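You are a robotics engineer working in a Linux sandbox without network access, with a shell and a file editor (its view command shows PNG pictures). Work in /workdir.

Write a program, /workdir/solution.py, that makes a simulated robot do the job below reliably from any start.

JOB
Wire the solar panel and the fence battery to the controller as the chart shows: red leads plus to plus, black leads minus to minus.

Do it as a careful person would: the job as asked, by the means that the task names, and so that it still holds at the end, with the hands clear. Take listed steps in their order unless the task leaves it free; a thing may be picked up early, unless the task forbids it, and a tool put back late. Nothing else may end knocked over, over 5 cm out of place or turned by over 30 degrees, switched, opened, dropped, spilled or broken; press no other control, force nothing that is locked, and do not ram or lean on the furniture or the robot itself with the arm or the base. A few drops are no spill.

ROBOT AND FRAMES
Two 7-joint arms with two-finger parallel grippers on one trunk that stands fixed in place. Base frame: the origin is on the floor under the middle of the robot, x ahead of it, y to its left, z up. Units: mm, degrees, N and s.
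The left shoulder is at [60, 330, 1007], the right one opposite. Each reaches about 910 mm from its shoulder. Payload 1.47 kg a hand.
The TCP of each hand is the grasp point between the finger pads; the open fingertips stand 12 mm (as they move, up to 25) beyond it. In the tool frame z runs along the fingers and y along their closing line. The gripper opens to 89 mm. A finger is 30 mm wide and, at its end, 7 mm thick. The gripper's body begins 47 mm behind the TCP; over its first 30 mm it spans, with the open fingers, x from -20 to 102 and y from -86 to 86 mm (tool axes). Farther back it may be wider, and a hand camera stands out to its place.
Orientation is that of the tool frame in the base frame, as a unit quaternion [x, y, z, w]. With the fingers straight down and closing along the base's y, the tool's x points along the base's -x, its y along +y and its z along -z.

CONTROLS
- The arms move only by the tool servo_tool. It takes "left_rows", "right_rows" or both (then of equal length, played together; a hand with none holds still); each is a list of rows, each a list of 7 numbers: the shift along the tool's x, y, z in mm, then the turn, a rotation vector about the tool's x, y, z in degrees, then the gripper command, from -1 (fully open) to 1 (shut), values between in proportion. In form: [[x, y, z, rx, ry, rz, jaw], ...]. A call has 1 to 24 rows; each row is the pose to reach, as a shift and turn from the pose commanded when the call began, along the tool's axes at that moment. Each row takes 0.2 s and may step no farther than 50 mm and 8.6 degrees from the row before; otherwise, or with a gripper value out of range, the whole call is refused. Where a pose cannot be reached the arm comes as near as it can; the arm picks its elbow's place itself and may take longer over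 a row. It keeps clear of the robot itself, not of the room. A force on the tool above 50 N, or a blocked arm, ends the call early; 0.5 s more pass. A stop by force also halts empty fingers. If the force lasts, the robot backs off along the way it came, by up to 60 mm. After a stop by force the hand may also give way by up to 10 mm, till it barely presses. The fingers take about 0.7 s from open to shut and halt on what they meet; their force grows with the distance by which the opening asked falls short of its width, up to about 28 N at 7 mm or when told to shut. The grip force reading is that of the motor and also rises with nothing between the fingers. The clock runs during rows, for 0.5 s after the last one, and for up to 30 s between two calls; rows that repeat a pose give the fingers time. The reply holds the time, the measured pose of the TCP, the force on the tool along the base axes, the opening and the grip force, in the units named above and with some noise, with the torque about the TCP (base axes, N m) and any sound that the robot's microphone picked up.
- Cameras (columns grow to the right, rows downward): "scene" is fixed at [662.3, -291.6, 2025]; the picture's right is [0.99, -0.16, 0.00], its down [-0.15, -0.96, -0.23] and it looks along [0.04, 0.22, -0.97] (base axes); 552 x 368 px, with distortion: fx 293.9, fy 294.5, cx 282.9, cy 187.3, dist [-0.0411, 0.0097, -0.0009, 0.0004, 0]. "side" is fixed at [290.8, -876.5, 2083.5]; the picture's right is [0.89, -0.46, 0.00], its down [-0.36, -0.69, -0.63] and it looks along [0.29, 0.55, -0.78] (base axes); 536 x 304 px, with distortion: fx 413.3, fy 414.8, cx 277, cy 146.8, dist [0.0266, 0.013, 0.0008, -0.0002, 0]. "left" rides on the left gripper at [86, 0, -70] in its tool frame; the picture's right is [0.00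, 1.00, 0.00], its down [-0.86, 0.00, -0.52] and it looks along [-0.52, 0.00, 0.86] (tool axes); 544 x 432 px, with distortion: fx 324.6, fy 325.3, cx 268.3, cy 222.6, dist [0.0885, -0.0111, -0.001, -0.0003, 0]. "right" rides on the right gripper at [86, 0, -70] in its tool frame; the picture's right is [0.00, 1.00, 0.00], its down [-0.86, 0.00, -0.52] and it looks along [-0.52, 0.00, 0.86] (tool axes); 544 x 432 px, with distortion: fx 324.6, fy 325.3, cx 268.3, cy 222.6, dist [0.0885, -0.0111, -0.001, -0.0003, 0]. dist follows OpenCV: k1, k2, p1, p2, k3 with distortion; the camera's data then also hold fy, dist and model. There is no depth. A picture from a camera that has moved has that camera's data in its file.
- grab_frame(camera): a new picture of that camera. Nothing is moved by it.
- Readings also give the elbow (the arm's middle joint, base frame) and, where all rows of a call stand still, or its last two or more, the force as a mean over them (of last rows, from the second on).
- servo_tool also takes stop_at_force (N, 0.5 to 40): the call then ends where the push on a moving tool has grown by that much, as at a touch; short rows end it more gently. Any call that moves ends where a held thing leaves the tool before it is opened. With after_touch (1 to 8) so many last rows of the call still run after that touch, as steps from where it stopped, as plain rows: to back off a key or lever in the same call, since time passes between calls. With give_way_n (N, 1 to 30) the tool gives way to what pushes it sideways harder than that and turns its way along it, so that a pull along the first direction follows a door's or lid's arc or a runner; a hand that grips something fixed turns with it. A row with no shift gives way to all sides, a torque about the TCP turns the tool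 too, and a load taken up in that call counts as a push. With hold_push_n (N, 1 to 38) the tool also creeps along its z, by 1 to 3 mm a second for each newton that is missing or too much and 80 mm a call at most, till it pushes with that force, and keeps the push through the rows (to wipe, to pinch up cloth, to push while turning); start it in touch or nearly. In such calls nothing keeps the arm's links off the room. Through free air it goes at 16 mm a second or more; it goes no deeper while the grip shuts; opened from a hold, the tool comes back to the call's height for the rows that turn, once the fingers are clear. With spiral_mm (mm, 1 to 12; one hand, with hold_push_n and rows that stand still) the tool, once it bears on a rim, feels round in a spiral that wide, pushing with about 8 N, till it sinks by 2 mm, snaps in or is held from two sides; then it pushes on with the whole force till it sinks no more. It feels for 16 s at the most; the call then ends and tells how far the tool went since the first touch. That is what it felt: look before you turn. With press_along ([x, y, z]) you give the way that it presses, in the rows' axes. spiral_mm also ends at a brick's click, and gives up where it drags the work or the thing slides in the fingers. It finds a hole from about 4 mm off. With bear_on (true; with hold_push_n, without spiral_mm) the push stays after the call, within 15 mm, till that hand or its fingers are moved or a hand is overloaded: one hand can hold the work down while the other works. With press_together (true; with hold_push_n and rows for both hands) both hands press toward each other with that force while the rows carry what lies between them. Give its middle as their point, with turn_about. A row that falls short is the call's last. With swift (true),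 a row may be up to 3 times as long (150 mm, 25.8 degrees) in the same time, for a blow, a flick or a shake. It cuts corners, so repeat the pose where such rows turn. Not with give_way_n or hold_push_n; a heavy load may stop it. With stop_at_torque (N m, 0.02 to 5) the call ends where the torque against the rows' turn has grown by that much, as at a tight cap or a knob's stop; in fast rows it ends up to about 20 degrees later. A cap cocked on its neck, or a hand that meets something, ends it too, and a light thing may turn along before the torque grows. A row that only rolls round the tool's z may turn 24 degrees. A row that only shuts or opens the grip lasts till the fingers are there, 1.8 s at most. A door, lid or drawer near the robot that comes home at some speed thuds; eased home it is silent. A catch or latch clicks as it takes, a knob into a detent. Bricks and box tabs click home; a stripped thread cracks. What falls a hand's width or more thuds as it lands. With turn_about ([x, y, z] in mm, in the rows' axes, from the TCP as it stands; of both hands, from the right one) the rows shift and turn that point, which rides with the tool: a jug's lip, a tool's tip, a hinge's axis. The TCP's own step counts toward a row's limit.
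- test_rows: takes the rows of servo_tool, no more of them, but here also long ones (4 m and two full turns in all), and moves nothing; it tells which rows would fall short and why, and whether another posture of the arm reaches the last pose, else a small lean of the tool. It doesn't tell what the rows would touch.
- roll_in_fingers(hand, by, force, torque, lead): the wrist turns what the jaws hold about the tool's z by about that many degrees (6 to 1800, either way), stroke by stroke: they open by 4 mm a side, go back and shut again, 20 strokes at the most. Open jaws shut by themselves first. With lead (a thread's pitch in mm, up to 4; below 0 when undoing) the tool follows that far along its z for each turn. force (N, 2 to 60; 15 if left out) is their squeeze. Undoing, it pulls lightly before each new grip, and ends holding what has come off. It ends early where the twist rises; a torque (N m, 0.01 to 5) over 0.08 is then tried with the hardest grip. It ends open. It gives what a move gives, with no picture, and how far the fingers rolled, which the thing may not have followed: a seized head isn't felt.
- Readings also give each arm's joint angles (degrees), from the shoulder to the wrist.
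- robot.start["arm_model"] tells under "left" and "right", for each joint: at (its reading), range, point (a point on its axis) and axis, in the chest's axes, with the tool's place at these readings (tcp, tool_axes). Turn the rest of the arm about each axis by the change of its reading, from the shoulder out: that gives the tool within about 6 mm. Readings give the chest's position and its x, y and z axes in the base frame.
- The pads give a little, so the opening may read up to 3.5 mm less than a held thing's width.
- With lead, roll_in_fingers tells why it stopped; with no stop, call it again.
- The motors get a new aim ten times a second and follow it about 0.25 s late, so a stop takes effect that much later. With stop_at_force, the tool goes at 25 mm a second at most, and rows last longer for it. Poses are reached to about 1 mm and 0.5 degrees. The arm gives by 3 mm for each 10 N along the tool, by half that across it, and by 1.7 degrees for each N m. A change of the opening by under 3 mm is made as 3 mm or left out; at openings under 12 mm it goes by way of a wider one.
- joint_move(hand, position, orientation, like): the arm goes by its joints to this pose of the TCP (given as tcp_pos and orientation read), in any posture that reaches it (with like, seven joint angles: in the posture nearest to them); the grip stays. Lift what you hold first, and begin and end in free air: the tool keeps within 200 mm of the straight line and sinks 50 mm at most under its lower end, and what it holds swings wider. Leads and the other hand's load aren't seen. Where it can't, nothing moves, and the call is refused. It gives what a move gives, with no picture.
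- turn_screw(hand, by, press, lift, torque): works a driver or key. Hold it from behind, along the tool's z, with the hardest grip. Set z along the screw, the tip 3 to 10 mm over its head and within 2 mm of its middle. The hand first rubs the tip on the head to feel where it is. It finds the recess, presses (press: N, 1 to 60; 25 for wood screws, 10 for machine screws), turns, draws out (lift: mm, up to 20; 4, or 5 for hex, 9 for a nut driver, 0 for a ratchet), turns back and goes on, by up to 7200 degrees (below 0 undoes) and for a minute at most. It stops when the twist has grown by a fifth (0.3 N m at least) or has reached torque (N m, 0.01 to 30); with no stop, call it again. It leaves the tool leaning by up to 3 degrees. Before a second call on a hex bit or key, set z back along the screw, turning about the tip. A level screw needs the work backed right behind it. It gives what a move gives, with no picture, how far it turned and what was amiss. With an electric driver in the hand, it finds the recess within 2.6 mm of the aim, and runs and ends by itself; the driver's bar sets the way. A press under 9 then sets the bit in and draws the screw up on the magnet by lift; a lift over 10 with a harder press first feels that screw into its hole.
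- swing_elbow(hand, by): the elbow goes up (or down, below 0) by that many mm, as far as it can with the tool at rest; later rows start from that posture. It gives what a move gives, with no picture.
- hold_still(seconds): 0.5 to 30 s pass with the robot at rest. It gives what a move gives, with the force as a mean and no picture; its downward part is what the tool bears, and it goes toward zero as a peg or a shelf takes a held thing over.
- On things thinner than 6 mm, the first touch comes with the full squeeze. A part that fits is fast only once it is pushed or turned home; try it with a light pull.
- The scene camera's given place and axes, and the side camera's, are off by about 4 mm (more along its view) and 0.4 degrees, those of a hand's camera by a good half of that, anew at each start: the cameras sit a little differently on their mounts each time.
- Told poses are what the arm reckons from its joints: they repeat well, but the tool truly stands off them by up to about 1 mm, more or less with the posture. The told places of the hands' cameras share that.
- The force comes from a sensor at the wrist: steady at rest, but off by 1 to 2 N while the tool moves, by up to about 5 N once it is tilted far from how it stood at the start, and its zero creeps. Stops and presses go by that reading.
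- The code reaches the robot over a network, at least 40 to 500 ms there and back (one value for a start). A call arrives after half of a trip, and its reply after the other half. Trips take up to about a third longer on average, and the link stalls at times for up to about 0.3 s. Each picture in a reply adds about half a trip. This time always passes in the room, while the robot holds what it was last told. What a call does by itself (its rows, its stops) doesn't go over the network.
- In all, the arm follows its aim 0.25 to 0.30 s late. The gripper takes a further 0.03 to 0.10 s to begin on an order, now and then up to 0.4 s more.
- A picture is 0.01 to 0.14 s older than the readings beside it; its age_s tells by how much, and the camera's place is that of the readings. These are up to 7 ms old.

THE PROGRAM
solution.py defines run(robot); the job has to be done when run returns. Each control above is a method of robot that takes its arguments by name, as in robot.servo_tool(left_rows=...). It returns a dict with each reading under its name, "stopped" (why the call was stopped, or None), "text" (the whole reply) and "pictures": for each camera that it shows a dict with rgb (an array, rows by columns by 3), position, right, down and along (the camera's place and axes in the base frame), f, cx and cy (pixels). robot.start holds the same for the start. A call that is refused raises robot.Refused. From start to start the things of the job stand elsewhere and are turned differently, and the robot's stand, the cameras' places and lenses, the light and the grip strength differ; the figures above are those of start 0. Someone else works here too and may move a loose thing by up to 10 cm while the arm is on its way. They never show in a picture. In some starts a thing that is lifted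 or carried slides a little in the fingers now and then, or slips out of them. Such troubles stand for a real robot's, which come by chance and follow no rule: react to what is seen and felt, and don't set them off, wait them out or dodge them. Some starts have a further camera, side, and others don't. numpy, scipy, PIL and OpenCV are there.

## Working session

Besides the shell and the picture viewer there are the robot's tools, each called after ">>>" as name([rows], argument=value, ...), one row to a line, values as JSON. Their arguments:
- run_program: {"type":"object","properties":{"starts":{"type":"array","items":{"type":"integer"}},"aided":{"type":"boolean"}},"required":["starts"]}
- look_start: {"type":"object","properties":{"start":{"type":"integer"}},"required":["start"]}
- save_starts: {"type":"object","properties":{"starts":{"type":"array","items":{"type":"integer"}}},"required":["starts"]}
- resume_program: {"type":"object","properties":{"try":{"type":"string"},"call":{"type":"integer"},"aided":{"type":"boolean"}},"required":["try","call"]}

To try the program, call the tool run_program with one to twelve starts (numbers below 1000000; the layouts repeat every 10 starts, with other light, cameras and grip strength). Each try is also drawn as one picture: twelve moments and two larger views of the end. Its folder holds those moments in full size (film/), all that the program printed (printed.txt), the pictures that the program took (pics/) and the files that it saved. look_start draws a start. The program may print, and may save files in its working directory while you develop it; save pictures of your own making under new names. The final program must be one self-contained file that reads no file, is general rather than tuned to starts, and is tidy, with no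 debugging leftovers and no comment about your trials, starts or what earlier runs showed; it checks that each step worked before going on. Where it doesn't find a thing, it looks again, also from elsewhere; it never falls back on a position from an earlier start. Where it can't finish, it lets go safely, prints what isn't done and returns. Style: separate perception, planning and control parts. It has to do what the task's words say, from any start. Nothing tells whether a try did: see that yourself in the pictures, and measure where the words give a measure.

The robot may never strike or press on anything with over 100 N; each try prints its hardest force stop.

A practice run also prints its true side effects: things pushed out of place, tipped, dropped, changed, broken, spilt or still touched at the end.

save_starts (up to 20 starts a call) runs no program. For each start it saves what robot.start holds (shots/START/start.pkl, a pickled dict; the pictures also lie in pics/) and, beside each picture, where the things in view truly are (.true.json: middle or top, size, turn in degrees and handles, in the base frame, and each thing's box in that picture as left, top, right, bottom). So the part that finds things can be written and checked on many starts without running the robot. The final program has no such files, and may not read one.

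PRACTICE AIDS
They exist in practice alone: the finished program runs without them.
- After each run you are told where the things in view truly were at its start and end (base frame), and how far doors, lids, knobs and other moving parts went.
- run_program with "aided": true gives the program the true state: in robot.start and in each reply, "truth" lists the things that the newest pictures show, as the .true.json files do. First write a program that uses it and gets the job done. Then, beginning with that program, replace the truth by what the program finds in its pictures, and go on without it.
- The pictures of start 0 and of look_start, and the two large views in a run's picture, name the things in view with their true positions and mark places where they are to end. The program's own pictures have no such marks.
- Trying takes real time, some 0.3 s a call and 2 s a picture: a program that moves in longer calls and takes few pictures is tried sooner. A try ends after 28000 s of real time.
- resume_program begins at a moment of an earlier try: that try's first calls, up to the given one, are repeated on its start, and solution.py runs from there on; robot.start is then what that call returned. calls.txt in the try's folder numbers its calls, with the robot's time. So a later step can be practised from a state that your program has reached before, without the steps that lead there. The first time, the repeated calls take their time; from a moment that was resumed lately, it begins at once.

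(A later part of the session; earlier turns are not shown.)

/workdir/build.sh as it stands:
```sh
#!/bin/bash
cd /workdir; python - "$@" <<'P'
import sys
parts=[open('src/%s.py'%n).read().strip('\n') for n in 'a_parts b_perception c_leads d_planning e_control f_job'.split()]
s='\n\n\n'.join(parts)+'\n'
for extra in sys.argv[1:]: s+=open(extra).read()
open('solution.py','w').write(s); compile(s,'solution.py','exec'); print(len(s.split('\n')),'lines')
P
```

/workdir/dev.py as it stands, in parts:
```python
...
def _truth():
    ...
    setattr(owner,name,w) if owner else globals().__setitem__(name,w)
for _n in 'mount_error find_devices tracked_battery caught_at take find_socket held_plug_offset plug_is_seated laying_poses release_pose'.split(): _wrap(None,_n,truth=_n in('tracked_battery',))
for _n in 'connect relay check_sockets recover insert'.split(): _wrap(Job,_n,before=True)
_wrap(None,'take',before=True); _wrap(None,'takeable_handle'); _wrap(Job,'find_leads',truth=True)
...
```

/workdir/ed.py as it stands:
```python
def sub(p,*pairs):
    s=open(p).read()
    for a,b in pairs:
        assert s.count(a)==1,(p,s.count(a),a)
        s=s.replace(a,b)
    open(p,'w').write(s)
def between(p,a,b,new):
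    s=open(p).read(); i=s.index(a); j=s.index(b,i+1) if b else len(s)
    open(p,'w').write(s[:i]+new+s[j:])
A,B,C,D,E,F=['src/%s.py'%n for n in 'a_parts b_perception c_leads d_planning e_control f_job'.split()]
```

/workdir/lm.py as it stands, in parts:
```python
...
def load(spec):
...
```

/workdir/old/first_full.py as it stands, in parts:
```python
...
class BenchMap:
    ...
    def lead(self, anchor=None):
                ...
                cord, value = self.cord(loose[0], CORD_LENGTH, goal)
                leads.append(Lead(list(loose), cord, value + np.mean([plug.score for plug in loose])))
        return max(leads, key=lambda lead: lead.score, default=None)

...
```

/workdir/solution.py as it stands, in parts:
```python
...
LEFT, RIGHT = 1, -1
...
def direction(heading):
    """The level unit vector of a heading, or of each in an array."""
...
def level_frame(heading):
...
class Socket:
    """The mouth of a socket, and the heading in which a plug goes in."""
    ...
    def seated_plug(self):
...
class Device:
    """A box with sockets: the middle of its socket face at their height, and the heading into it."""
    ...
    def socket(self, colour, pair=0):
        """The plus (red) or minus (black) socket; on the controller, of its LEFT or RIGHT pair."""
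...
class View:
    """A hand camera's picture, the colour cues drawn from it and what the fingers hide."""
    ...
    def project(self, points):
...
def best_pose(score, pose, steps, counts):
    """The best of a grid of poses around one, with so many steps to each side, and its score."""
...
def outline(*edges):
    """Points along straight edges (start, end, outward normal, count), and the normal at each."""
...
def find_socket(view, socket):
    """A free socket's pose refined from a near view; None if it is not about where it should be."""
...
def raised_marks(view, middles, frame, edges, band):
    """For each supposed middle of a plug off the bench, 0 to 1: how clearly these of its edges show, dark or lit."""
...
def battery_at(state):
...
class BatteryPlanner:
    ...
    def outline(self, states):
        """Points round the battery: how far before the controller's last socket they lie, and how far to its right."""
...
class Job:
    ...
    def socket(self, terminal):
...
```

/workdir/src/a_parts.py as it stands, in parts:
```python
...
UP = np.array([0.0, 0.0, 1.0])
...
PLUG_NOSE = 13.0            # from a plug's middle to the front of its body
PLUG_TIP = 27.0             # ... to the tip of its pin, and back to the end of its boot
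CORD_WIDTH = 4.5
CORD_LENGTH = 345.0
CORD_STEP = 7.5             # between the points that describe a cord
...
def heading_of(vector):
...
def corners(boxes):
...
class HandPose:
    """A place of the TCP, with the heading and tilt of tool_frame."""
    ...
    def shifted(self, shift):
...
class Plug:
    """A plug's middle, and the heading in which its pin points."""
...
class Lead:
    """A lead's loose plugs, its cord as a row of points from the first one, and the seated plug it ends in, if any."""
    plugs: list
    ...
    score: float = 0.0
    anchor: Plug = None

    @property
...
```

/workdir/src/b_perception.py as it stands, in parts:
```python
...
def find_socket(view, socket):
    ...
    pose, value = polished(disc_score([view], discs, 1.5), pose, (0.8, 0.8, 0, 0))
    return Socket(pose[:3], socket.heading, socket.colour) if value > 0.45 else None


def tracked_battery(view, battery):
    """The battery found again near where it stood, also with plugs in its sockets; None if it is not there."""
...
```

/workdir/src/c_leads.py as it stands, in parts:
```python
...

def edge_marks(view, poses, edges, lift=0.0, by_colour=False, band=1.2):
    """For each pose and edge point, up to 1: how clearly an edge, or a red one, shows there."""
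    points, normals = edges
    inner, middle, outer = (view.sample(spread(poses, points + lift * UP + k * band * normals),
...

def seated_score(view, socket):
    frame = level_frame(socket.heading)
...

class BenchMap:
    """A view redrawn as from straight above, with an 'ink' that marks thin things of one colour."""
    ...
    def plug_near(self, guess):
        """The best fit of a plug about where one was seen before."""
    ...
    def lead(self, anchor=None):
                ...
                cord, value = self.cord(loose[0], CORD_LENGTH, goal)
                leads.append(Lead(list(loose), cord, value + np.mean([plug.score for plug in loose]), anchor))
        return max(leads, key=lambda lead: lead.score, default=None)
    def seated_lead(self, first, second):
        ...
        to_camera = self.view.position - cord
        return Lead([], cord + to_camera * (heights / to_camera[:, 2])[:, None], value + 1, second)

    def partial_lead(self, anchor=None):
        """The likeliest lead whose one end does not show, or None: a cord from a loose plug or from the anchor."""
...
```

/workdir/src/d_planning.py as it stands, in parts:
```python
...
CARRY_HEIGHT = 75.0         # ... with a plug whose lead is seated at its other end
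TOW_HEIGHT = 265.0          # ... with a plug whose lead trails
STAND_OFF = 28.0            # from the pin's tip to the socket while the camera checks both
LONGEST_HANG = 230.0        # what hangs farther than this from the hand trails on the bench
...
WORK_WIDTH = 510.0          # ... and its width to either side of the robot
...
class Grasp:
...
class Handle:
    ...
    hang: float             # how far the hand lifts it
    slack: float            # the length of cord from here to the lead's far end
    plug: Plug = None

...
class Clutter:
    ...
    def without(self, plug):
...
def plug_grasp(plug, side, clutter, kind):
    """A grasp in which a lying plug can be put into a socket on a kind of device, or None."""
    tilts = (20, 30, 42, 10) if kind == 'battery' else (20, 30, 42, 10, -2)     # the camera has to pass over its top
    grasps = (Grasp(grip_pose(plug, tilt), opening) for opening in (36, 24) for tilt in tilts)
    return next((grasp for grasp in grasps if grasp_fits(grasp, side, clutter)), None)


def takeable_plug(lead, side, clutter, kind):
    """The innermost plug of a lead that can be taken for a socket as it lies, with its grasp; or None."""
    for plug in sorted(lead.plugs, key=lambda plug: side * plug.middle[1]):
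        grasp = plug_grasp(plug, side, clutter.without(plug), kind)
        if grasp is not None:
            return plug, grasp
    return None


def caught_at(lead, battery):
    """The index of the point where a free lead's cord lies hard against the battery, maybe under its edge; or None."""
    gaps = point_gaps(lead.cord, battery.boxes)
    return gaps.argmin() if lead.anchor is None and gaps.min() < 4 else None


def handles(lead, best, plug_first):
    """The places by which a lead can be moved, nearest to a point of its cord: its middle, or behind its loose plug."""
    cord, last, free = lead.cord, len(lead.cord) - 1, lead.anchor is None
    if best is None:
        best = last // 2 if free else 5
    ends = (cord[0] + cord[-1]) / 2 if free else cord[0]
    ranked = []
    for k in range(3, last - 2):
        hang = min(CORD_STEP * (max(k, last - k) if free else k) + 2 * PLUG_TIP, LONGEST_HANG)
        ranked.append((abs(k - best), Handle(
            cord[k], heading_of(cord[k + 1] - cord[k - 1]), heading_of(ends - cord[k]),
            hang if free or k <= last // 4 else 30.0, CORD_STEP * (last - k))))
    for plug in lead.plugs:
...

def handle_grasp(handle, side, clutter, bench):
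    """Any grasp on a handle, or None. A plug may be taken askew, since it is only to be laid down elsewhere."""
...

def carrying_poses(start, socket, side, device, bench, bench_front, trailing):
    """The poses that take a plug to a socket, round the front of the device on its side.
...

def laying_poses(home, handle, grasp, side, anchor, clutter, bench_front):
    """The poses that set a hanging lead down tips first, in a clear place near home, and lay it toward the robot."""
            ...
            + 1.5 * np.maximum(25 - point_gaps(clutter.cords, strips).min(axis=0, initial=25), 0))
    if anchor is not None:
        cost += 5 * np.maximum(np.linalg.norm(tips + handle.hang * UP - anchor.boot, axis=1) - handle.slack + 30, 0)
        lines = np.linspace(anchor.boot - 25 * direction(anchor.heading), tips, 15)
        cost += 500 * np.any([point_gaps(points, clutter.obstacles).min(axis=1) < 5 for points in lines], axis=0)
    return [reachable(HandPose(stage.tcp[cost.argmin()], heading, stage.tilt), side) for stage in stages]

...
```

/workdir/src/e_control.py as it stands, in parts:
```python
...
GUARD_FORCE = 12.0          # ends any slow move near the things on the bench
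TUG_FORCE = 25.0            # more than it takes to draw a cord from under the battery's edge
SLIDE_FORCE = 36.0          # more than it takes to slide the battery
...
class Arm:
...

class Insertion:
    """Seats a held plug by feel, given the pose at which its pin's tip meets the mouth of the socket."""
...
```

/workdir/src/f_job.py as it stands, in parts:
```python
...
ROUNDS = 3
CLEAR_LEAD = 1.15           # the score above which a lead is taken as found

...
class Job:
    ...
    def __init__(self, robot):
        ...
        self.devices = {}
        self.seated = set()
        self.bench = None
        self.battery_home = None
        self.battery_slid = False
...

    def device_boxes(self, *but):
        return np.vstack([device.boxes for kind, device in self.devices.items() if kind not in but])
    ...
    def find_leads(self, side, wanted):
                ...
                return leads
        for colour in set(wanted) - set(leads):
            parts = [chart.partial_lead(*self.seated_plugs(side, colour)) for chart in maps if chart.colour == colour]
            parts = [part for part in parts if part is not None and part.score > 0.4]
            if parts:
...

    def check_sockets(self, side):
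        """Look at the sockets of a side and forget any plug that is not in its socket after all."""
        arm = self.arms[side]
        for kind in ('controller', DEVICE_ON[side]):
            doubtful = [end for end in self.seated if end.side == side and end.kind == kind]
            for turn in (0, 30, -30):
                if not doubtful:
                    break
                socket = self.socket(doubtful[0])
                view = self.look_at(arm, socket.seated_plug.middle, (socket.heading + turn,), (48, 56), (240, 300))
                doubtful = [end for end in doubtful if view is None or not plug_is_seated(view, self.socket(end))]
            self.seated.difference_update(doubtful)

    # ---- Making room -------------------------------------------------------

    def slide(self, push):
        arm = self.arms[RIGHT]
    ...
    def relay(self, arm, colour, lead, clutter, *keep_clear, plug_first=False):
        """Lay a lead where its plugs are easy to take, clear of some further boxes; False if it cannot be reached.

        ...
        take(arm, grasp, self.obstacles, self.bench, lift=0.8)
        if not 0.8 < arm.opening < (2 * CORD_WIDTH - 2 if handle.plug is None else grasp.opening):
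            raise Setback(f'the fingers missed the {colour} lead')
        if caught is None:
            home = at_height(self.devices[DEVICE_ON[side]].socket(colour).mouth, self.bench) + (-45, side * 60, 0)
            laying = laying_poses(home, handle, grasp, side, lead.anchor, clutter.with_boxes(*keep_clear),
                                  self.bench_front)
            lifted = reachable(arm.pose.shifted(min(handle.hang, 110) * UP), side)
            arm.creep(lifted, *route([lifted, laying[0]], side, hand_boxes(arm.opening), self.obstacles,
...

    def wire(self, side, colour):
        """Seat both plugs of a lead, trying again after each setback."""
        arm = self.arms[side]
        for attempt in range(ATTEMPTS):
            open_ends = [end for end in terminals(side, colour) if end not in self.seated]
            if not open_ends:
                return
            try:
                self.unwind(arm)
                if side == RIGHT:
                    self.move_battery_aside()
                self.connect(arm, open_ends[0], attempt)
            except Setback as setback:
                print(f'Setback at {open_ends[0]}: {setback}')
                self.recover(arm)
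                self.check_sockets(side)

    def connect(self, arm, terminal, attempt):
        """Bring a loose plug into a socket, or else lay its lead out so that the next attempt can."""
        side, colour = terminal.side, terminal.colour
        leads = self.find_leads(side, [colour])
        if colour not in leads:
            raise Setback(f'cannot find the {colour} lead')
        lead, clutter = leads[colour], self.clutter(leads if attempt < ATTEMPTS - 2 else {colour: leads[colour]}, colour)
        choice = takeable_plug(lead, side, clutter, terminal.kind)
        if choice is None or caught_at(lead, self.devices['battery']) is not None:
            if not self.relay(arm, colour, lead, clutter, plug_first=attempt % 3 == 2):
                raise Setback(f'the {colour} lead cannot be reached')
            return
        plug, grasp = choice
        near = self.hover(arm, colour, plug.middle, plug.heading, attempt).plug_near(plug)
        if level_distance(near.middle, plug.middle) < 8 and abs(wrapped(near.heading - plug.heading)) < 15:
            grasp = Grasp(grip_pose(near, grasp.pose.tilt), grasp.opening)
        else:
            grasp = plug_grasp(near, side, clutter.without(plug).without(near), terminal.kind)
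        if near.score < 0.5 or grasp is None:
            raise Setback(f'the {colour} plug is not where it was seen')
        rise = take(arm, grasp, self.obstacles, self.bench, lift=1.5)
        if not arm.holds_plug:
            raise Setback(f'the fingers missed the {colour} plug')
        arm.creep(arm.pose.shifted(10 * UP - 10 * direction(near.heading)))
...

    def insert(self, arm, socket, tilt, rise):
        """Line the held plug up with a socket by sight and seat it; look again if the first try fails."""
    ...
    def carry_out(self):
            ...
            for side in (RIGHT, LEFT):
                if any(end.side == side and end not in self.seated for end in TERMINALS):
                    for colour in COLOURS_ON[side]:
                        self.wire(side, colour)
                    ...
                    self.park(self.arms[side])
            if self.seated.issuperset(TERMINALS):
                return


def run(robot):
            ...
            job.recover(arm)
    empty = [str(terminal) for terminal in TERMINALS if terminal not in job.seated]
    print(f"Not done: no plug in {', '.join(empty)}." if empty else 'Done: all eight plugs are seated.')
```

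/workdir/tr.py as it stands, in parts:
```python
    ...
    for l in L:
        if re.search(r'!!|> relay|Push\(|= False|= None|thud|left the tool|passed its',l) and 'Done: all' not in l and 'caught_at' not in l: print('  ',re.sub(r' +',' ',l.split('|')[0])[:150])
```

View /workdir/view/a.png

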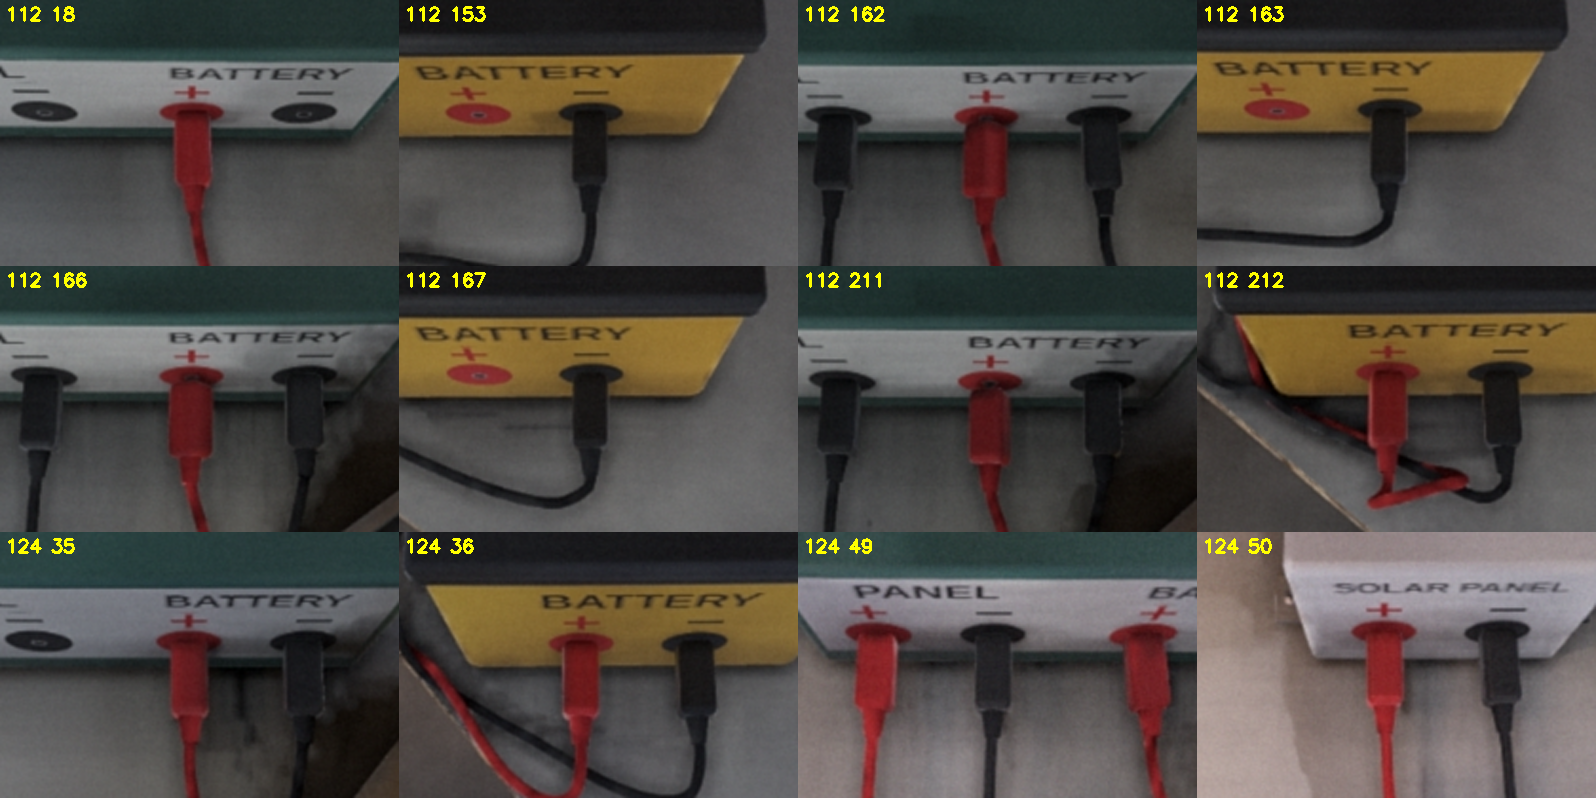

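```bash
cd /workdir && cat > t13.py <<'E'
import pickle,glob,sys,numpy as np,cv2
from solution import *
rng=np.random.default_rng(0)
SEATED_EDGES = outline(*[edge for s in (1, -1) for edge in (
    ((-13, s * 7, 3), (2, s * 7, 3), (0, s, 0), 4),
    ((-15, s * 5, 3), (-15, s * 6, 3), (-1, 0, 0), 3),
    ((-19, s * 4, 0), (-26, s * 3.2, 0), (0, s, 0), 3))])
PAST = outline(*[((-17, s * 7, 3), (-20, s * 7, 3), (0, s, 0), 3) for s in (1, -1)])
def gap(view,socket):
    seen=find_socket(view,socket)
    if seen is None: return None,0,None
    frame=level_frame(seen.heading)
    def score(offsets):
        m=seen.seated_plug.middle+offsets@frame.T
        return raised_marks(view,m,frame,SEATED_EDGES,1.2)-0.3*raised_marks(view,m,frame,PAST,1.2)
    o,v=best_pose(score,np.array([-5.,0,0]),(.5,.5,0),(18,5,0))
    return -o[0],v,seen.mouth-socket.mouth
res=[]
for r in sorted(glob.glob('runs/029_*')+glob.glob('runs/03[01]_*')):
    L=pickle.load(open(r+'/log.pkl','rb'))
    for i,e in enumerate(L):
        if e['tag']!='check_sockets': continue
        v=View(e['pic'],e['tcp'],e['tool'],e['opening'],e['err'])
        dz=rng.uniform(-1,3)
        devs=[Device('controller',np.array([700,40,778.]),0.),Device('panel',np.array([700,243,778.]),0.)]
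        for t in e['truth']:
            if 'battery' in t['name']: devs.append(battery_at(np.array([*t['centre'][:2],778.,t['yaw']+90])))
        for d in devs:
            for pair in ((LEFT,RIGHT) if d.kind=='controller' else (0,)):
                for c in ('red','black'):
                    s=d.socket(c,pair)
                    px=v.project(s.mouth)
                    if abs(px[0]-272)>75 or abs(px[1]-210)>50: continue
                    ps=[t for t in e['truth'] if t['name']==c+' plug' and np.linalg.norm(np.array(t['centre'])-s.seated_plug.middle)<16]
                    true=(s.seated_plug.middle-np.array(ps[0]['centre']))@direction(s.heading) if ps else None
                    s=Socket(s.mouth+(*rng.uniform(-2,2,2),dz),s.heading,c)
                    g,val,sh=gap(v,s)
                    res.append((r[5:],i+1,d.kind,c,true,g,val))
import collections
ok=[x for x in res if x[4] is not None]
print(len(res),len(ok),'no disc',[x[:4] for x in ok if x[5] is None][:10])
for kind in ('controller','panel','battery'):
  for c in ('red','black'):
    a=np.array([(x[5]-x[4],x[6]) for x in ok if x[5] is not None and x[2]==kind and x[3]==c])
    print(kind,c,len(a),'err pct',np.percentile(a[:,0],[0,5,50,95,100]).round(1),'score',np.percentile(a[:,1],[0,5,50]).round(2))
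print('empty',np.sort([x[6] for x in res if x[4] is None]).round(2)[-10:])
print([ (x[0],x[1],x[2],x[3],round(x[4],1),x[5],round(x[6],2)) for x in ok if x[5] is not None and (abs(x[5]-x[4])>2 or x[4]>2)][:30])
E
python t13.py
```

```text
250 232 no disc []
controller red 68 err pct [1.5 1.5 2.5 3.  3.5] score [0.77 0.82 0.87]
controller black 57 err pct [-1.  -0.5  0.5  2.1  6. ] score [0.6  0.62 0.74]
panel red 24 err pct [1.  1.5 2.5 3.  3. ] score [0.81 0.81 0.86]
panel black 26 err pct [-1.  -0.9  0.   1.9  2.5] score [0.73 0.74 0.81]
battery red 25 err pct [3.5 3.5 4.4 5.  5.3] score [0.77 0.8  0.85]
battery black 32 err pct [0.8 1.  2.  2.8 4.9] score [0.73 0.74 0.78]
empty [0.08 0.08 0.08 0.08 0.08 0.08 0.08 0.11 0.23 0.23]
[('029_start0', 28, 'controller', 'red', np.float64(0.0), np.float64(2.5), np.float32(0.89)), ('029_start0', 29, 'battery', 'red', np.float64(-1.4), np.float64(2.5), np.float32(0.86)), ('029_start0', 38, 'battery', 'red', np.float64(-1.5), np.float64(3.0), np.float32(0.84)), ('029_start0', 53, 'controller', 'red', np.float64(1.0), np.float64(3.5), np.float32(0.88)), ('029_start0', 54, 'panel', 'red', np.float64(1.0), np.float64(4.0), np.float32(0.89)), ('029_start1', 26, 'controller', 'red', np.float64(0.0), np.float64(2.5), np.float32(0.86)), ('029_start1', 27, 'battery', 'red', np.float64(-1.7), np.float64(3.0), np.float32(0.86)), ('029_start1', 41, 'controller', 'red', np.float64(0.0), np.float64(2.5), np.float32(0.83)), ('029_start2', 30, 'controller', 'red', np.float64(0.0), np.float64(3.0), np.float32(0.88)), ('029_start2', 31, 'battery', 'red', np.float64(-0.6), np.float64(3.5), np.float32(0.84)), ('029_start2', 31, 'battery', 'black', np.float64(-1.3), np.float64(1.5), np.float32(0.89)), ('029_start2', 45, 'controller', 'red', np.float64(1.0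), np.float64(4.0), np.float32(0.86)), ('029_start2', 46, 'panel', 'red', np.float64(1.0), np.float64(3.5), np.float32(0.89)), ('029_start5', 30, 'battery', 'red', np.float64(-2.3), np.float64(3.0), np.float32(0.87)), ('029_start5', 30, 'battery', 'black', np.float64(-2.0), np.float64(-0.0), np.float32(0.84)), ('029_start6', 26, 'battery', 'red', np.float64(-1.6), np.float64(3.5), np.float32(0.88)), ('029_start6', 26, 'battery', 'black', np.float64(-2.4), np.float64(2.5), np.float32(0.78)), ('029_start6', 40, 'panel', 'red', np.float64(1.0), np.float64(3.5), np.float32(0.81)), ('029_start7', 26, 'controller', 'red', np.float64(0.0), np.float64(2.5), np.float32(0.87)), ('029_start7', 27, 'battery', 'red', np.float64(-1.0), np.float64(3.5), np.float32(0.89)), ('029_start7', 41, 'panel', 'red', np.float64(1.0), np.float64(3.5), np.float32(0.87)), ('029_start9', 25, 'controller', 'red', np.float64(1.0), np.float64(3.5), np.float32(0.89)), ('029_start9', 26, 'battery', 'red', np.float64(0.0), np.float64(3.5), np.float32(0.8)), ('030_start100', 30, 'controller', 'red', np.float64(0.0), np.float64(3.0), np.float32(0.88)), ('030_start100', 30, 'controller', 'black', np.float64(1.0), np.float64(3.5), np.float32(0.61)), ('030_start100', 31, 'battery', 'red', np.float64(-0.8), np.float64(3.0), np.float32(0.81)), ('030_start100', 44, 'controller', 'red', np.float64(0.0), np.float64(3.0), np.float32(0.88)), ('030_start100', 45, 'panel', 'red', np.float64(0.0), np.float64(3.0), np.float32(0.87)), ('030_start101', 26, 'controller', 'red', np.float64(0.0), np.float64(2.5), np.float32(0.86)), ('030_start101', 27, 'battery', 'red', np.float64(-0.5), np.float64(4.0), np.float32(0.9))]
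```

```bash
cd /workdir && cat > x6.py <<'E'


def run(robot):
    job=Job(robot); job.bench=741.
    job.devices={'controller':Device('controller',np.array([700.,40,779]),0.),'panel':Device('panel',np.array([700.,243,779]),0.),'battery':Device('battery',np.array([622.6,-215,779]),20.9)}
    job.arms[LEFT].mount_error=np.array([.6,-2,-2.4]); job.arms[RIGHT].mount_error=np.array([3.5,-3.5,-.9])
    job.seated.add(Terminal(RIGHT,'red','controller'))
    arm=job.arms[RIGHT]; plug=Plug(np.array([545.,-205,748]),-74.)
    near=job.hover(arm,'red',plug.middle,plug.heading,0).plug_near(plug)
    g=Grasp(grip_pose(Plug(near.middle,near.heading+30),42).shifted(3*direction(near.heading+30)),42)
    rise=take(arm,g,job.obstacles,job.bench,1.5)
    arm.creep(arm.pose.shifted(10 * UP - 10 * direction(near.heading)))
    T=Terminal(RIGHT,'red','battery'); socket=job.socket(T)
    poses=carrying_poses(arm.pose,socket,RIGHT,job.devices['battery'],job.bench,job.bench_front,False)
    arm.creep(*route(poses,RIGHT,held_shape(42),job.obstacles,job.bench+CARRY_HEIGHT))
    job.insert(arm,socket,42,rise); job.seated.add(T)
    let_go(arm, 24, 60 * UP - 15 * direction(socket.heading))
    for T in (T,Terminal(RIGHT,'red','controller')):
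      for rep in range(2):
        socket=job.socket(T); pose=grip_pose(socket.seated_plug,20); away=60*UP-15*direction(socket.heading)
        arm.asked_opening=24; arm.travel(pose.shifted(away),job.obstacles,job.bench); arm.look(); print('before',_truth())
        arm.creep(pose); arm.grip(0); print('w',arm.opening,arm.force)
        if rep==0:
            for k in range(12):
                arm.move(pose.shifted(-2.*(k+1)*direction(socket.heading)),step=1,rest=2); print(k,np.round(arm.pose.tcp,1),arm.force,[l for l in arm.reply['text'].split('\n') if 'heard' in l])
        else:
            print(arm.move(pose.shifted(-30*direction(socket.heading)),step=3,stop_at_force=35),arm.reply['stopped'],[l for l in arm.reply['text'].split('\n') if 'heard' in l])
        arm.look(); print('after',_truth())
        arm.creep(socket_view_pose(socket))
        job.insert(arm,socket,20,0.); let_go(arm,24,away)
    _pk.dump(_LOG,open('log.pkl','wb'))
E
sed -i "s/print('before',_truth())/print('before',_truth()[88:])/; s/print('after',_truth())/print('after',_truth()[88:])/" x6.py; ./build.sh dev.py x6.py
```

```text
1797 lines
```

>>> resume_program(try="runs/031_start112", call=96, aided=true)

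```text
start 112: the program ran to its end; ended at 430 s after 143 calls; force stops 0; side effects: none; picture: runs/033_start112/film.png
truly, at the start (base frame, mm): red lead middle [598.0, 600.0, 743.0]; red plug middle [708.0, 582.0, 747.0], turned -113.0 degrees; red plug middle [687.0, 532.0, 747.0], turned -113.0 degrees; black lead middle [576.0, 284.0, 743.0]; black plug middle [648.0, 369.0, 747.0], turned -54.0 degrees; black plug middle [679.0, 325.0, 747.0], turned -54.0 degrees; red lead middle [788.0, -142.0, 743.0]; red plug middle [890.0, -188.0, 747.0], turned -128.0 degrees; red plug middle [855.0, -229.0, 747.0], turned -128.0 degrees; black lead middle [694.0, -511.0, 743.0]; black plug middle [764.0, -425.0, 747.0], turned -53.0 degrees; black plug middle [797.0, -468.0, 747.0], turned -53.0 degrees; fence battery middle [624.0, -88.0, 793.0], turned -70.0 degrees
truly, at the end (base frame, mm): red lead middle [598.0, 600.0, 743.0]; red plug middle [708.0, 582.0, 747.0], turned -113.0 degrees; red plug middle [687.0, 532.0, 747.0], turned -113.0 degrees; black lead middle [576.0, 284.0, 743.0]; black plug middle [648.0, 369.0, 747.0], turned -54.0 degrees; black plug middle [679.0, 325.0, 747.0], turned -54.0 degrees; red lead middle [560.0, -89.0, 759.0]; red plug middle [686.0, 10.0, 778.0], turned -90.0 degrees; red plug middle [602.0, -198.0, 778.0], turned -70.0 degrees; black lead middle [694.0, -511.0, 743.0]; black plug middle [764.0, -425.0, 747.0], turned -53.0 degrees; black plug middle [797.0, -468.0, 747.0], turned -53.0 degrees; fence battery middle [667.0, -198.0, 793.0], turned -69.0 degrees
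before  10, 778]/1 r[602, -198, 778]/20 b[764, -425, 747]/37 b[797, -468, 747]/37 BAT[667, -198, 793]/21
w 14.0 [-0.4  0.8  0.8]
0 [ 588.2 -204.3  801.5] [7.3 4.5 0.4] []
1 [ 582.2 -206.2  802.1] [2.  2.5 0.3] []
2 [ 582.  -206.4  801.8] [0.1 0.5 0.3] []
3 [ 581.3 -206.4  801.8] [ 3.4  2.4 -3.1] []
4 [ 576.9 -208.2  803.2] [-1.9  0.  -0.6] ['heard: pop']
5 [ 576.8 -208.3  803.1] [-1.  -0.3  0.4] []
6 [ 575.3 -209.8  801.1] [0.2 0.4 0.2] []
7 [ 572.9 -210.   802.7] [0.  0.4 0.1] []
8 [ 570.5 -210.5  802.7] [0.1 0.2 0.3] []
9 [ 569.4 -211.8  801.3] [0.  0.4 0.1] []
10 [ 567.4 -212.   802.7] [0.3 0.2 0.2] []
11 [ 565.3 -212.4  801.6] [0.1 0.1 0.3] []
after  10, 778]/1 r[579, -207, 778]/22 b[764, -425, 747]/37 b[797, -468, 747]/37 BAT[667, -198, 793]/21
before  10, 778]/1 r[602, -199, 778]/21 b[764, -425, 747]/37 b[797, -468, 747]/37 BAT[667, -198, 793]/21
w 14.3 [-0.3  1.4  0.5]
True None ['heard: pop']
after  10, 778]/1 r[576, -209, 777]/22 b[764, -425, 747]/37 b[797, -468, 747]/37 BAT[667, -198, 793]/21
before  10, 778]/1 r[602, -199, 778]/21 b[764, -425, 747]/37 b[797, -468, 747]/37 BAT[667, -198, 793]/21
w 14.0 [-2.5 -0.2  0.5]
0 [670.7  10.5 802.3] [0.9 2.7 0. ] []
1 [670.6  10.4 802.3] [8.4 6.  0.2] []
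2 [662.6  10.4 802.6] [3.2 4.1 0. ] []
3 [662.6  10.5 802.5] [ 2.8  4.  -0.3] []
4 [659.6  10.5 802.5] [-0.5  3.4  0.1] ['heard: pop']
5 [659.6  10.6 802.4] [-2.3  2.5  1.8] []
6 [657.1   9.  801.6] [-2.   2.8  0.8] []
7 [657.    7.9 800.8] [-0.6  0.3  0. ] []
8 [653.4  10.4 802. ] [0.1 0.4 0. ] []
9 [651.3  10.  802.6] [ 0.1 -0.3  0.3] []
10 [649.    9.9 801.5] [0.4 0.1 0.1] []
11 [647.   10.1 802.6] [ 0.2 -0.1  0. ] []
after  10, 778]/0~91 r[602, -199, 778]/21 b[764, -425, 747]/37 b[797, -468, 747]/37 BAT[667, -198, 793]/21
before  10, 778]/0 r[602, -199, 778]/20 b[764, -425, 747]/37 b[797, -468, 747]/37 BAT[667, -198, 793]/21
w 14.0 [0.4 1.1 0.6]
True None ['heard: pop']
after  9, 779]/1 r[602, -199, 778]/20 b[764, -425, 747]/37 b[797, -468, 747]/37 BAT[667, -198, 793]/21
```

```bash
cd /workdir && cp -r src old/src_031 && python - <<'E'
exec(open('ed.py').read())
# ---- perception
between(C,"SEATED_EDGES = outline","\n\ndef edge_marks",'''SEATED_EDGES = outline(*[edge for s in (1, -1) for edge in (
    ((-13, s * 7, 3), (2, s * 7, 3), (0, s, 0), 4),
    ((-15, s * 5, 3), (-15, s * 6, 3), (-1, 0, 0), 3),
    ((-19, s * 4, 0), (-26, s * 3.2, 0), (0, s, 0), 3))])
PAST_SHOULDER_EDGES = outline(*[((-17, s * 7, 3), (-20, s * 7, 3), (0, s, 0), 3) for s in (1, -1)])
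COLOUR_BLEED = {'red': 2.7, 'black': 0.3}       # by this much a plug and its disc look longer than they are
''')
between(C,"def seated_score","class BenchMap",'''def plug_gap(view, socket):
    """How far the plug in a socket stands out from its seat; None if no plug shows there."""
    seen = find_socket(view, socket)
    if seen is None:
        return None
    frame = level_frame(seen.heading)

    def score(offsets):
        middles = seen.seated_plug.middle + offsets @ frame.T
        return (raised_marks(view, middles, frame, SEATED_EDGES, 1.2)
                - 0.3 * raised_marks(view, middles, frame, PAST_SHOULDER_EDGES, 1.2))

    offset, value = best_pose(score, (-6, 0, 0), (0.5, 0.5, 0), (20, 5, 0))
    return -offset[0] - COLOUR_BLEED[socket.colour] if value > 0.45 else None


''')
between(C,"    def partial_lead",None,'''    def partial_lead(self):
        """The likeliest lead of which only one plug shows, or None."""
        leads = []
        for plug in [plug for plug in self.plugs() if plug.score > 0.55][:3]:
            cord, value = self.cord(plug, CORD_LENGTH)
            leads.append(Lead([plug], cord, value + plug.score - 0.7))
        return max(leads, key=lambda lead: lead.score, default=None)
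''')
sub(C,("for plug in loose]), anchor))","for plug in loose])))"),("value + 1, second)","value + 1)"))
sub(A,('''"""A lead's loose plugs, its cord as a row of points from the first one, and the seated plug it ends in, if any."""''',
 '''"""A lead's loose plugs, and its cord as a row of points from the first one."""'''),("    anchor: Plug = None\n",""))
# ---- planning
sub(D,("STAND_OFF = 28.0 ","HANG_HEIGHT = 400.0         # ... with a plug whose lead hangs clear of the bench\nSTAND_OFF = 28.0 "),
("    slack: float            # the length of cord from here to the lead's far end\n",""),
('''    """A grasp in which a lying plug can be put into a socket on a kind of device, or None."""
    tilts = (20, 30, 42, 10) if kind == 'battery' else (20, 30, 42, 10, -2)     # the camera has to pass over its top
    grasps = (Grasp(grip_pose(plug, tilt), opening) for opening in (36, 24) for tilt in tilts)
    return next((grasp for grasp in grasps if grasp_fits(grasp, side, clutter)), None)
''','''    """A grasp in which a lying plug can be put into a socket on a kind of device, or None.

    Taken askew, a plug turns into line and slips a little forward as the fingers shut.
    """
    tilts = (20, 30, 42, 10) if kind == 'battery' else (20, 30, 42, 10, -2)     # the camera has to pass over its top
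    for skew, opening, tilt in itertools.product((0, 16, -16, 30, -30), (36, 24), tilts):
        heading = plug.heading + skew
        pose = grip_pose(Plug(plug.middle + 0.1 * abs(skew) * direction(heading), heading), tilt)
        grasp = Grasp(pose, opening + 0.3 * abs(skew))
        if grasp_fits(grasp, side, clutter):
            return grasp
    return None
'''),
('''    """The innermost plug of a lead that can be taken for a socket as it lies, with its grasp; or None."""
    for plug in sorted(lead.plugs, key=lambda plug: side * plug.middle[1]):
        grasp = plug_grasp(plug, side, clutter.without(plug), kind)
        if grasp is not None:
            return plug, grasp
    return None
''','''    """The innermost plug of a lead that can be taken for a socket as it lies, or None."""
    plugs = sorted(lead.plugs, key=lambda plug: side * plug.middle[1])
    return next((plug for plug in plugs if plug_grasp(plug, side, clutter.without(plug), kind)), None)
'''),
("where a free lead's cord lies","where a lead's cord lies"),
("if lead.anchor is None and gaps.min() < 4","if gaps.min() < 4"))
between(D,"def handles(","def handle_grasp",'''def handles(lead, best, plug_first):
    """The places by which a loose lead can be moved: on its cord, from a given point or the middle out; its plugs."""
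    cord, last = lead.cord, len(lead.cord) - 1
    tips = (cord[0] + cord[-1]) / 2
    on_cord = [Handle(cord[k], heading_of(cord[k + 1] - cord[k - 1]), heading_of(tips - cord[k]),
                      min(CORD_STEP * max(k, last - k) + 2 * PLUG_TIP, LONGEST_HANG))
               for k in sorted(range(3, last - 2), key=lambda k: abs(k - (last // 2 if best is None else best)))]
    plugs = [Handle(plug.middle, plug.heading, plug.heading, LONGEST_HANG, plug) for plug in lead.plugs]
    return plugs + on_cord if plug_first else on_cord + plugs


''')
between(D,"def carrying_poses","def laying_poses",'''def carrying_poses(start, socket, side, device, bench, bench_front, trailing, anew=None):
    """The poses that take a plug to a socket, round the front of the device on its side.

    If the lead's other plug trails, they run high, so that it follows closely and is left in the open, not drawn
    against the device or off the bench; and they come down before the device, so that no cord drapes over it.
    To tow that plug anew, by so much farther than usual, they first lift it off the bench and carry it outward.
    """
    goal = socket_view_pose(socket)
    outline_points = corners(device.boxes).reshape(-1, 3)
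    front, outer = outline_points[:, 0].min(), (side * outline_points[:, 1]).max()
    lane, out = min(goal.tcp[0] + 10, front - 40), side * start.tcp[1]
    way = []

    def add(x, outward, height, heading, tilt=start.tilt):
        way.append(reachable(HandPose(np.array([x, side * outward, bench + height]), heading, tilt), side))

    if trailing:
        x, inner = max(lane, bench_front + 50), min(side * socket.mouth[1] + 215, outer + 100)
        wide = max(out - 30, np.clip(inner + 130, outer + 70, outer + 140))
        if anew is not None:
            add(x, out + 60, TOW_HEIGHT, 0.0, 35.0)
            add(x, out + 160, HANG_HEIGHT, 0.0, 35.0)
            add(x, min(inner + 200, WORK_WIDTH - 20), HANG_HEIGHT, -side * 35.0, 35.0)
        else:
            if start.tcp[0] > front and out < outer + 30:
                add(start.tcp[0], wide, CARRY_HEIGHT, start.heading)
            add(x, wide, TOW_HEIGHT, -side * 35.0)
        add(x, inner, TOW_HEIGHT, -side * 35.0)
    elif start.tcp[0] > lane and out > outer:
        add(lane, max(out - 50, outer), CARRY_HEIGHT, start.heading / 2)
    if anew or (lane < goal.tcp[0] and (trailing or out > side * goal.tcp[1] + 120)):
        add(lane, side * goal.tcp[1] + 50 - (anew or 0), goal.tcp[2] + 20 - bench, -side * 15.0)
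    return [start, *way, goal]


''')
sub(D,("def laying_poses(home, handle, grasp, side, anchor, clutter, bench_front):","def laying_poses(home, handle, grasp, side, clutter, bench_front):"))
between(D,"    if anchor is not None:\n        cost += 5","    return [reachable(HandPose(stage",'')
# ---- control
sub(E,("TUG_FORCE = 25.0            # more than it takes to draw a cord from under the battery's edge",
       "TUG_FORCE = 25.0            # more than it takes to draw out a plug, or a cord from under the battery's edge"),
('''class Insertion:''','''def draw_out(arm, plug, tilt, obstacles, bench):
    """Take a plug that stands in a socket and draw it out."""
    pose, ahead = grip_pose(plug, tilt), direction(plug.heading)
    arm.asked_opening = 24
    arm.travel(pose.shifted(60 * UP - 15 * ahead), obstacles, bench)
    arm.creep(pose)
    arm.grip(0)
    if not arm.holds_plug:
        raise Setback('the fingers missed the plug in its socket')
    arm.go(pose.shifted(-30 * ahead), step=3, stop_at_force=TUG_FORCE)


class Insertion:'''))
# ---- job
sub(F,("CLEAR_LEAD = 1.15 ","SEATED_GAP = 2.3            # a plug that looks to stand out farther than this is not home\nTOW_FARTHER = (0, 130, 60, 190)\nCLEAR_LEAD = 1.15 "),
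("        self.seated = set()\n","        self.seated = {}        # for each terminal with a plug in it, how far that stands out\n"),
('''    def device_boxes(self''','''    def undone(self, ends):
        return [end for end in ends if self.seated.get(end, np.inf) > SEATED_GAP]

    def device_boxes(self'''),
('''        for colour in set(wanted) - set(leads):
            parts = [chart.partial_lead(*self.seated_plugs(side, colour)) for chart in maps if chart.colour == colour]
''','''        for colour in [colour for colour in wanted if colour not in leads and not self.seated_plugs(side, colour)]:
            parts = [chart.partial_lead() for chart in maps if chart.colour == colour]
'''),
('''        if not 0.8 < arm.opening < (2 * CORD_WIDTH - 2 if handle.plug is None else grasp.opening):
''','''        least, most = (0.8, 2 * CORD_WIDTH - 2) if handle.plug is None else (CORD_WIDTH + 1, grasp.opening)
        if not least < arm.opening < most:
'''),
('''            laying = laying_poses(home, handle, grasp, side, lead.anchor, clutter.with_boxes(*keep_clear),
                                  self.bench_front)
''','''            laying = laying_poses(home, handle, grasp, side, clutter.with_boxes(*keep_clear), self.bench_front)
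'''),
('"""Lay a lead where its plugs','"""Lay a loose lead where its plugs'),
('''                if any(end.side == side and end not in self.seated for end in TERMINALS):
''','''                if any(end.side == side for end in self.undone(TERMINALS)):
'''),
("            if self.seated.issuperset(TERMINALS):\n                return\n",""),
('''    empty = [str(terminal) for terminal in TERMINALS if terminal not in job.seated]
    print(f"Not done: no plug in {', '.join(empty)}." if empty else 'Done: all eight plugs are seated.')''',
'''    undone = ', '.join(map(str, job.undone(TERMINALS)))
    print(f'Not done: no plug is seated in {undone}.' if undone else 'Done: all eight plugs are seated.')'''))
between(F,"    def check_sockets","    # ---- Making room",'''    def check_sockets(self, side):
        """Look at the plugs of a side, from more places if in doubt, and note any that stands out or is gone."""
        for kind in ('controller', DEVICE_ON[side]):
            gaps = {end: np.inf for end in self.seated if end.side == side and end.kind == kind}
            for turn in (0, 30, -30):
                doubtful = [end for end in gaps if gaps[end] > SEATED_GAP]
                if not doubtful:
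                    break
                socket = self.socket(doubtful[0])
                view = self.look_at(self.arms[side], socket.seated_plug.middle, (socket.heading + turn,), (48, 56),
                                    (240, 300))
                for end in doubtful if view is not None else ():
                    gaps[end] = min(gaps[end], plug_gap(view, self.socket(end)))
            self.seated = {end: gap for end, gap in {**self.seated, **gaps}.items() if gap < np.inf}

''')
sub(C,("from its seat; None if no plug shows there","from its seat; infinite if no plug shows there"),
 ("    if seen is None:\n        return None\n    frame = level","    if seen is None:\n        return np.inf\n    frame = level"),("if value > 0.45 else None\n\n\nclass","if value > 0.45 else np.inf\n\n\nclass"))
between(F,"    def wire(self","    def insert(self",'''    def wire(self, side, colour):
        """Seat both plugs of a lead, trying again after each setback."""
        arm = self.arms[side]
        for _ in range(ATTEMPTS):
            undone = self.undone(terminals(side, colour))
            if not undone:
                return
            terminal = undone[0]
            try:
                self.unwind(arm)
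                if side == RIGHT:
                    self.move_battery_aside()
                if terminal in self.seated:
                    self.seat_again(arm, terminal)
                else:
                    self.connect(arm, terminal)
            except Setback as setback:
                print(f'Setback at {terminal}: {setback}')
                self.recover(arm)
                self.check_sockets(side)

    def connect(self, arm, terminal):
        """Bring a loose plug into a socket, or else move its lead so that the next attempt can."""
        side, colour = terminal.side, terminal.colour
        attempt = self.attempts[terminal]
        self.attempts[terminal] += 1
        anchors = [end for end in terminals(side, colour) if end in self.seated]
        leads = self.find_leads(side, [colour])
        lead = leads.get(colour)
        clutter = self.clutter(leads if attempt < 6 or lead is None else {colour: lead}, colour)
        plug = lead and takeable_plug(lead, side, clutter, terminal.kind)
        if anchors and (plug is None or attempt % 3 == 2):
            self.seat_again(arm, anchors[0], anew=next(self.tows))
        elif lead is None:
            raise Setback(f'cannot find the {colour} lead')
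        elif not anchors and (plug is None or caught_at(lead, self.devices['battery']) is not None):
            if not self.relay(arm, colour, lead, clutter, plug_first=attempt % 3 == 2):
                raise Setback(f'the {colour} lead cannot be reached')
        else:
            tilt, rise = self.pick_up(arm, plug, clutter, terminal, attempt)
            self.deliver(arm, terminal, tilt, rise)

    def pick_up(self, arm, plug, clutter, terminal, attempt):
        """Look closely at a lying plug and lift it; gives the hand's tilt and how much higher than planned it holds."""
        near = self.hover(arm, terminal.colour, plug.middle, plug.heading, attempt).plug_near(plug)
        grasp = plug_grasp(near, arm.side, clutter.without(plug).without(near), terminal.kind)
        if near.score < 0.5 or grasp is None:
            raise Setback(f'the {terminal.colour} plug cannot be taken where it was seen')
        rise = take(arm, grasp, self.obstacles, self.bench, lift=1.5)
        if not arm.holds_plug:
            raise Setback(f'the fingers missed the {terminal.colour} plug')
        arm.creep(arm.pose.shifted(10 * UP - 10 * direction(grasp.pose.heading)))
        return grasp.pose.tilt, rise

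    def seat_again(self, arm, terminal, anew=None):
        """Draw a plug out and seat it afresh: because it stands out, or to tow its lead's other plug anew."""
        plug, tilt = self.socket(terminal).seated_plug, 20
        plug.middle -= max(self.seated[terminal], 0) * direction(plug.heading)
        draw_out(arm, plug, tilt, self.obstacles, self.bench)
        del self.seated[terminal]
        self.deliver(arm, terminal, tilt, 0.0, anew)

    def deliver(self, arm, terminal, tilt, rise, anew=None):
        """Carry the held plug to a socket, seat it and let go."""
        side, socket = arm.side, self.socket(terminal)
        trailing = not self.seated_plugs(side, terminal.colour)
        poses = carrying_poses(arm.pose, socket, side, self.devices[DEVICE_ON[side]], self.bench, self.bench_front,
                               trailing, anew)
        arm.creep(*route(poses, side, held_shape(tilt), self.obstacles, self.bench + CARRY_HEIGHT))
        self.insert(arm, socket, tilt, rise)
        self.seated[terminal] = 0.0
        let_go(arm, 24, 60 * UP - 15 * direction(socket.heading))

''')
sub(F,("        self.bench = None\n","        self.attempts = dict.fromkeys(TERMINALS, 0)\n        self.tows = itertools.cycle(TOW_FARTHER)\n        self.bench = None\n"))
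sub('dev.py',("held_plug_offset plug_is_seated","held_plug_offset plug_gap plug_grasp_ carrying_poses"),("'connect relay check_sockets recover insert'","'connect relay check_sockets recover insert seat_again'"))
sub('tr.py',("> relay|","> relay|> seat_again|"))
E
grep -n "anchor" src/*.py
```

```text
src/c_leads.py:192:    def lead(self, anchor=None):
src/c_leads.py:193:        """The likeliest lead, or None: two loose plugs that a cord joins, or one joined to a seated anchor plug."""
src/c_leads.py:196:        for loose in itertools.combinations(plugs, 2 if anchor is None else 1):
src/c_leads.py:197:            goal = loose[1] if anchor is None else self.apparent(anchor)
src/f_job.py:290:        anchors = [end for end in terminals(side, colour) if end in self.seated]
src/f_job.py:295:        if anchors and (plug is None or attempt % 3 == 2):
src/f_job.py:296:            self.seat_again(arm, anchors[0], anew=next(self.tows))
src/f_job.py:299:        elif not anchors and (plug is None or caught_at(lead, self.devices['battery']) is not None):
```

```bash
cd /workdir && python - <<'E'
exec(open('ed.py').read())
between(F,"    def wire(self","    def seat_again(self",'''    def wire(self, side, colour):
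        """Seat both plugs of a lead, trying again after each setback."""
        arm, setbacks = self.arms[side], 0
        for attempt in range(ATTEMPTS):
            undone = self.undone(terminals(side, colour))
            if not undone:
                return
            terminal = undone[0]
            try:
                self.unwind(arm)
                if side == RIGHT:
                    self.move_battery_aside()
                if terminal in self.seated:
                    self.seat_again(arm, terminal)
                else:
                    self.connect(arm, terminal, attempt, stuck=setbacks % 3 == 2)
                setbacks = 0
            except Setback as setback:
                print(f'Setback at {terminal}: {setback}')
                setbacks += 1
                self.recover(arm)
                self.check_sockets(side)

    def connect(self, arm, terminal, attempt, stuck):
        """Bring a loose plug into a socket; or, if it lies badly or the job is stuck, move its lead."""
        side, colour = terminal.side, terminal.colour
        anchor = next((end for end in terminals(side, colour) if end in self.seated), None)
        leads = self.find_leads(side, [colour])
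        lead = leads.get(colour)
        clutter = self.clutter({colour: lead} if lead and attempt >= ATTEMPTS - 2 else leads, colour)
        plug = takeable_plug(lead, side, clutter, terminal.kind) if lead and not stuck else None
        if plug and (anchor or caught_at(lead, self.devices['battery']) is None):
            self.deliver(arm, terminal, *self.pick_up(arm, plug, clutter, terminal, attempt))
        elif anchor:
            self.seat_again(arm, anchor, anew=next(self.tows))
        elif not lead:
            raise Setback(f'cannot find the {colour} lead')
        elif not self.relay(arm, colour, lead, clutter, plug_first=attempt % 4 == 3):
            raise Setback(f'the {colour} lead cannot be reached')

    def pick_up(self, arm, plug, clutter, terminal, attempt):
        """Look closely at a lying plug and lift it; gives the hand's tilt and how much higher than planned it holds."""
        near = self.hover(arm, terminal.colour, plug.middle, plug.heading, attempt).plug_near(plug)
        grasp = plug_grasp(near, arm.side, clutter.without(plug).without(near), terminal.kind)
        if near.score < 0.5 or grasp is None:
            raise Setback(f'the {terminal.colour} plug cannot be taken where it was seen')
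        rise = take(arm, grasp, self.obstacles, self.bench, lift=1.5)
        if not arm.holds_plug:
            raise Setback(f'the fingers missed the {terminal.colour} plug')
        arm.creep(arm.pose.shifted(10 * UP - 10 * direction(grasp.pose.heading)))
        return grasp.pose.tilt, rise

''')
sub(F,("        self.attempts = dict.fromkeys(TERMINALS, 0)\n",""),
("        self.insert(arm, socket, tilt, rise)\n        self.seated[terminal] = 0.0\n","        self.seated[terminal] = PLUG_TIP - PLUG_NOSE        # after a setback, it may be left standing there\n        self.insert(arm, socket, tilt, rise)\n        self.seated[terminal] = 0.0\n"),
("TOW_FARTHER = (0, 130, 60, 190)\n","TOW_FARTHER = (0, 130, 60, 190)     # in turn, each time that a loose plug is towed anew\n"))
E
cat > x7.py <<'E'


_connect=Job.connect; _forced={}
def _c2(s,arm,terminal,attempt,stuck):
    """force two retows before each second plug"""
    if s.seated_plugs(terminal.side,terminal.colour):
        n=_forced[terminal]=_forced.get(terminal,0)+1
        if n<=2: stuck=True
    return _connect(s,arm,terminal,attempt,stuck)
Job.connect=_c2
E
./build.sh dev.py x7.py
```

```text
1821 lines
```

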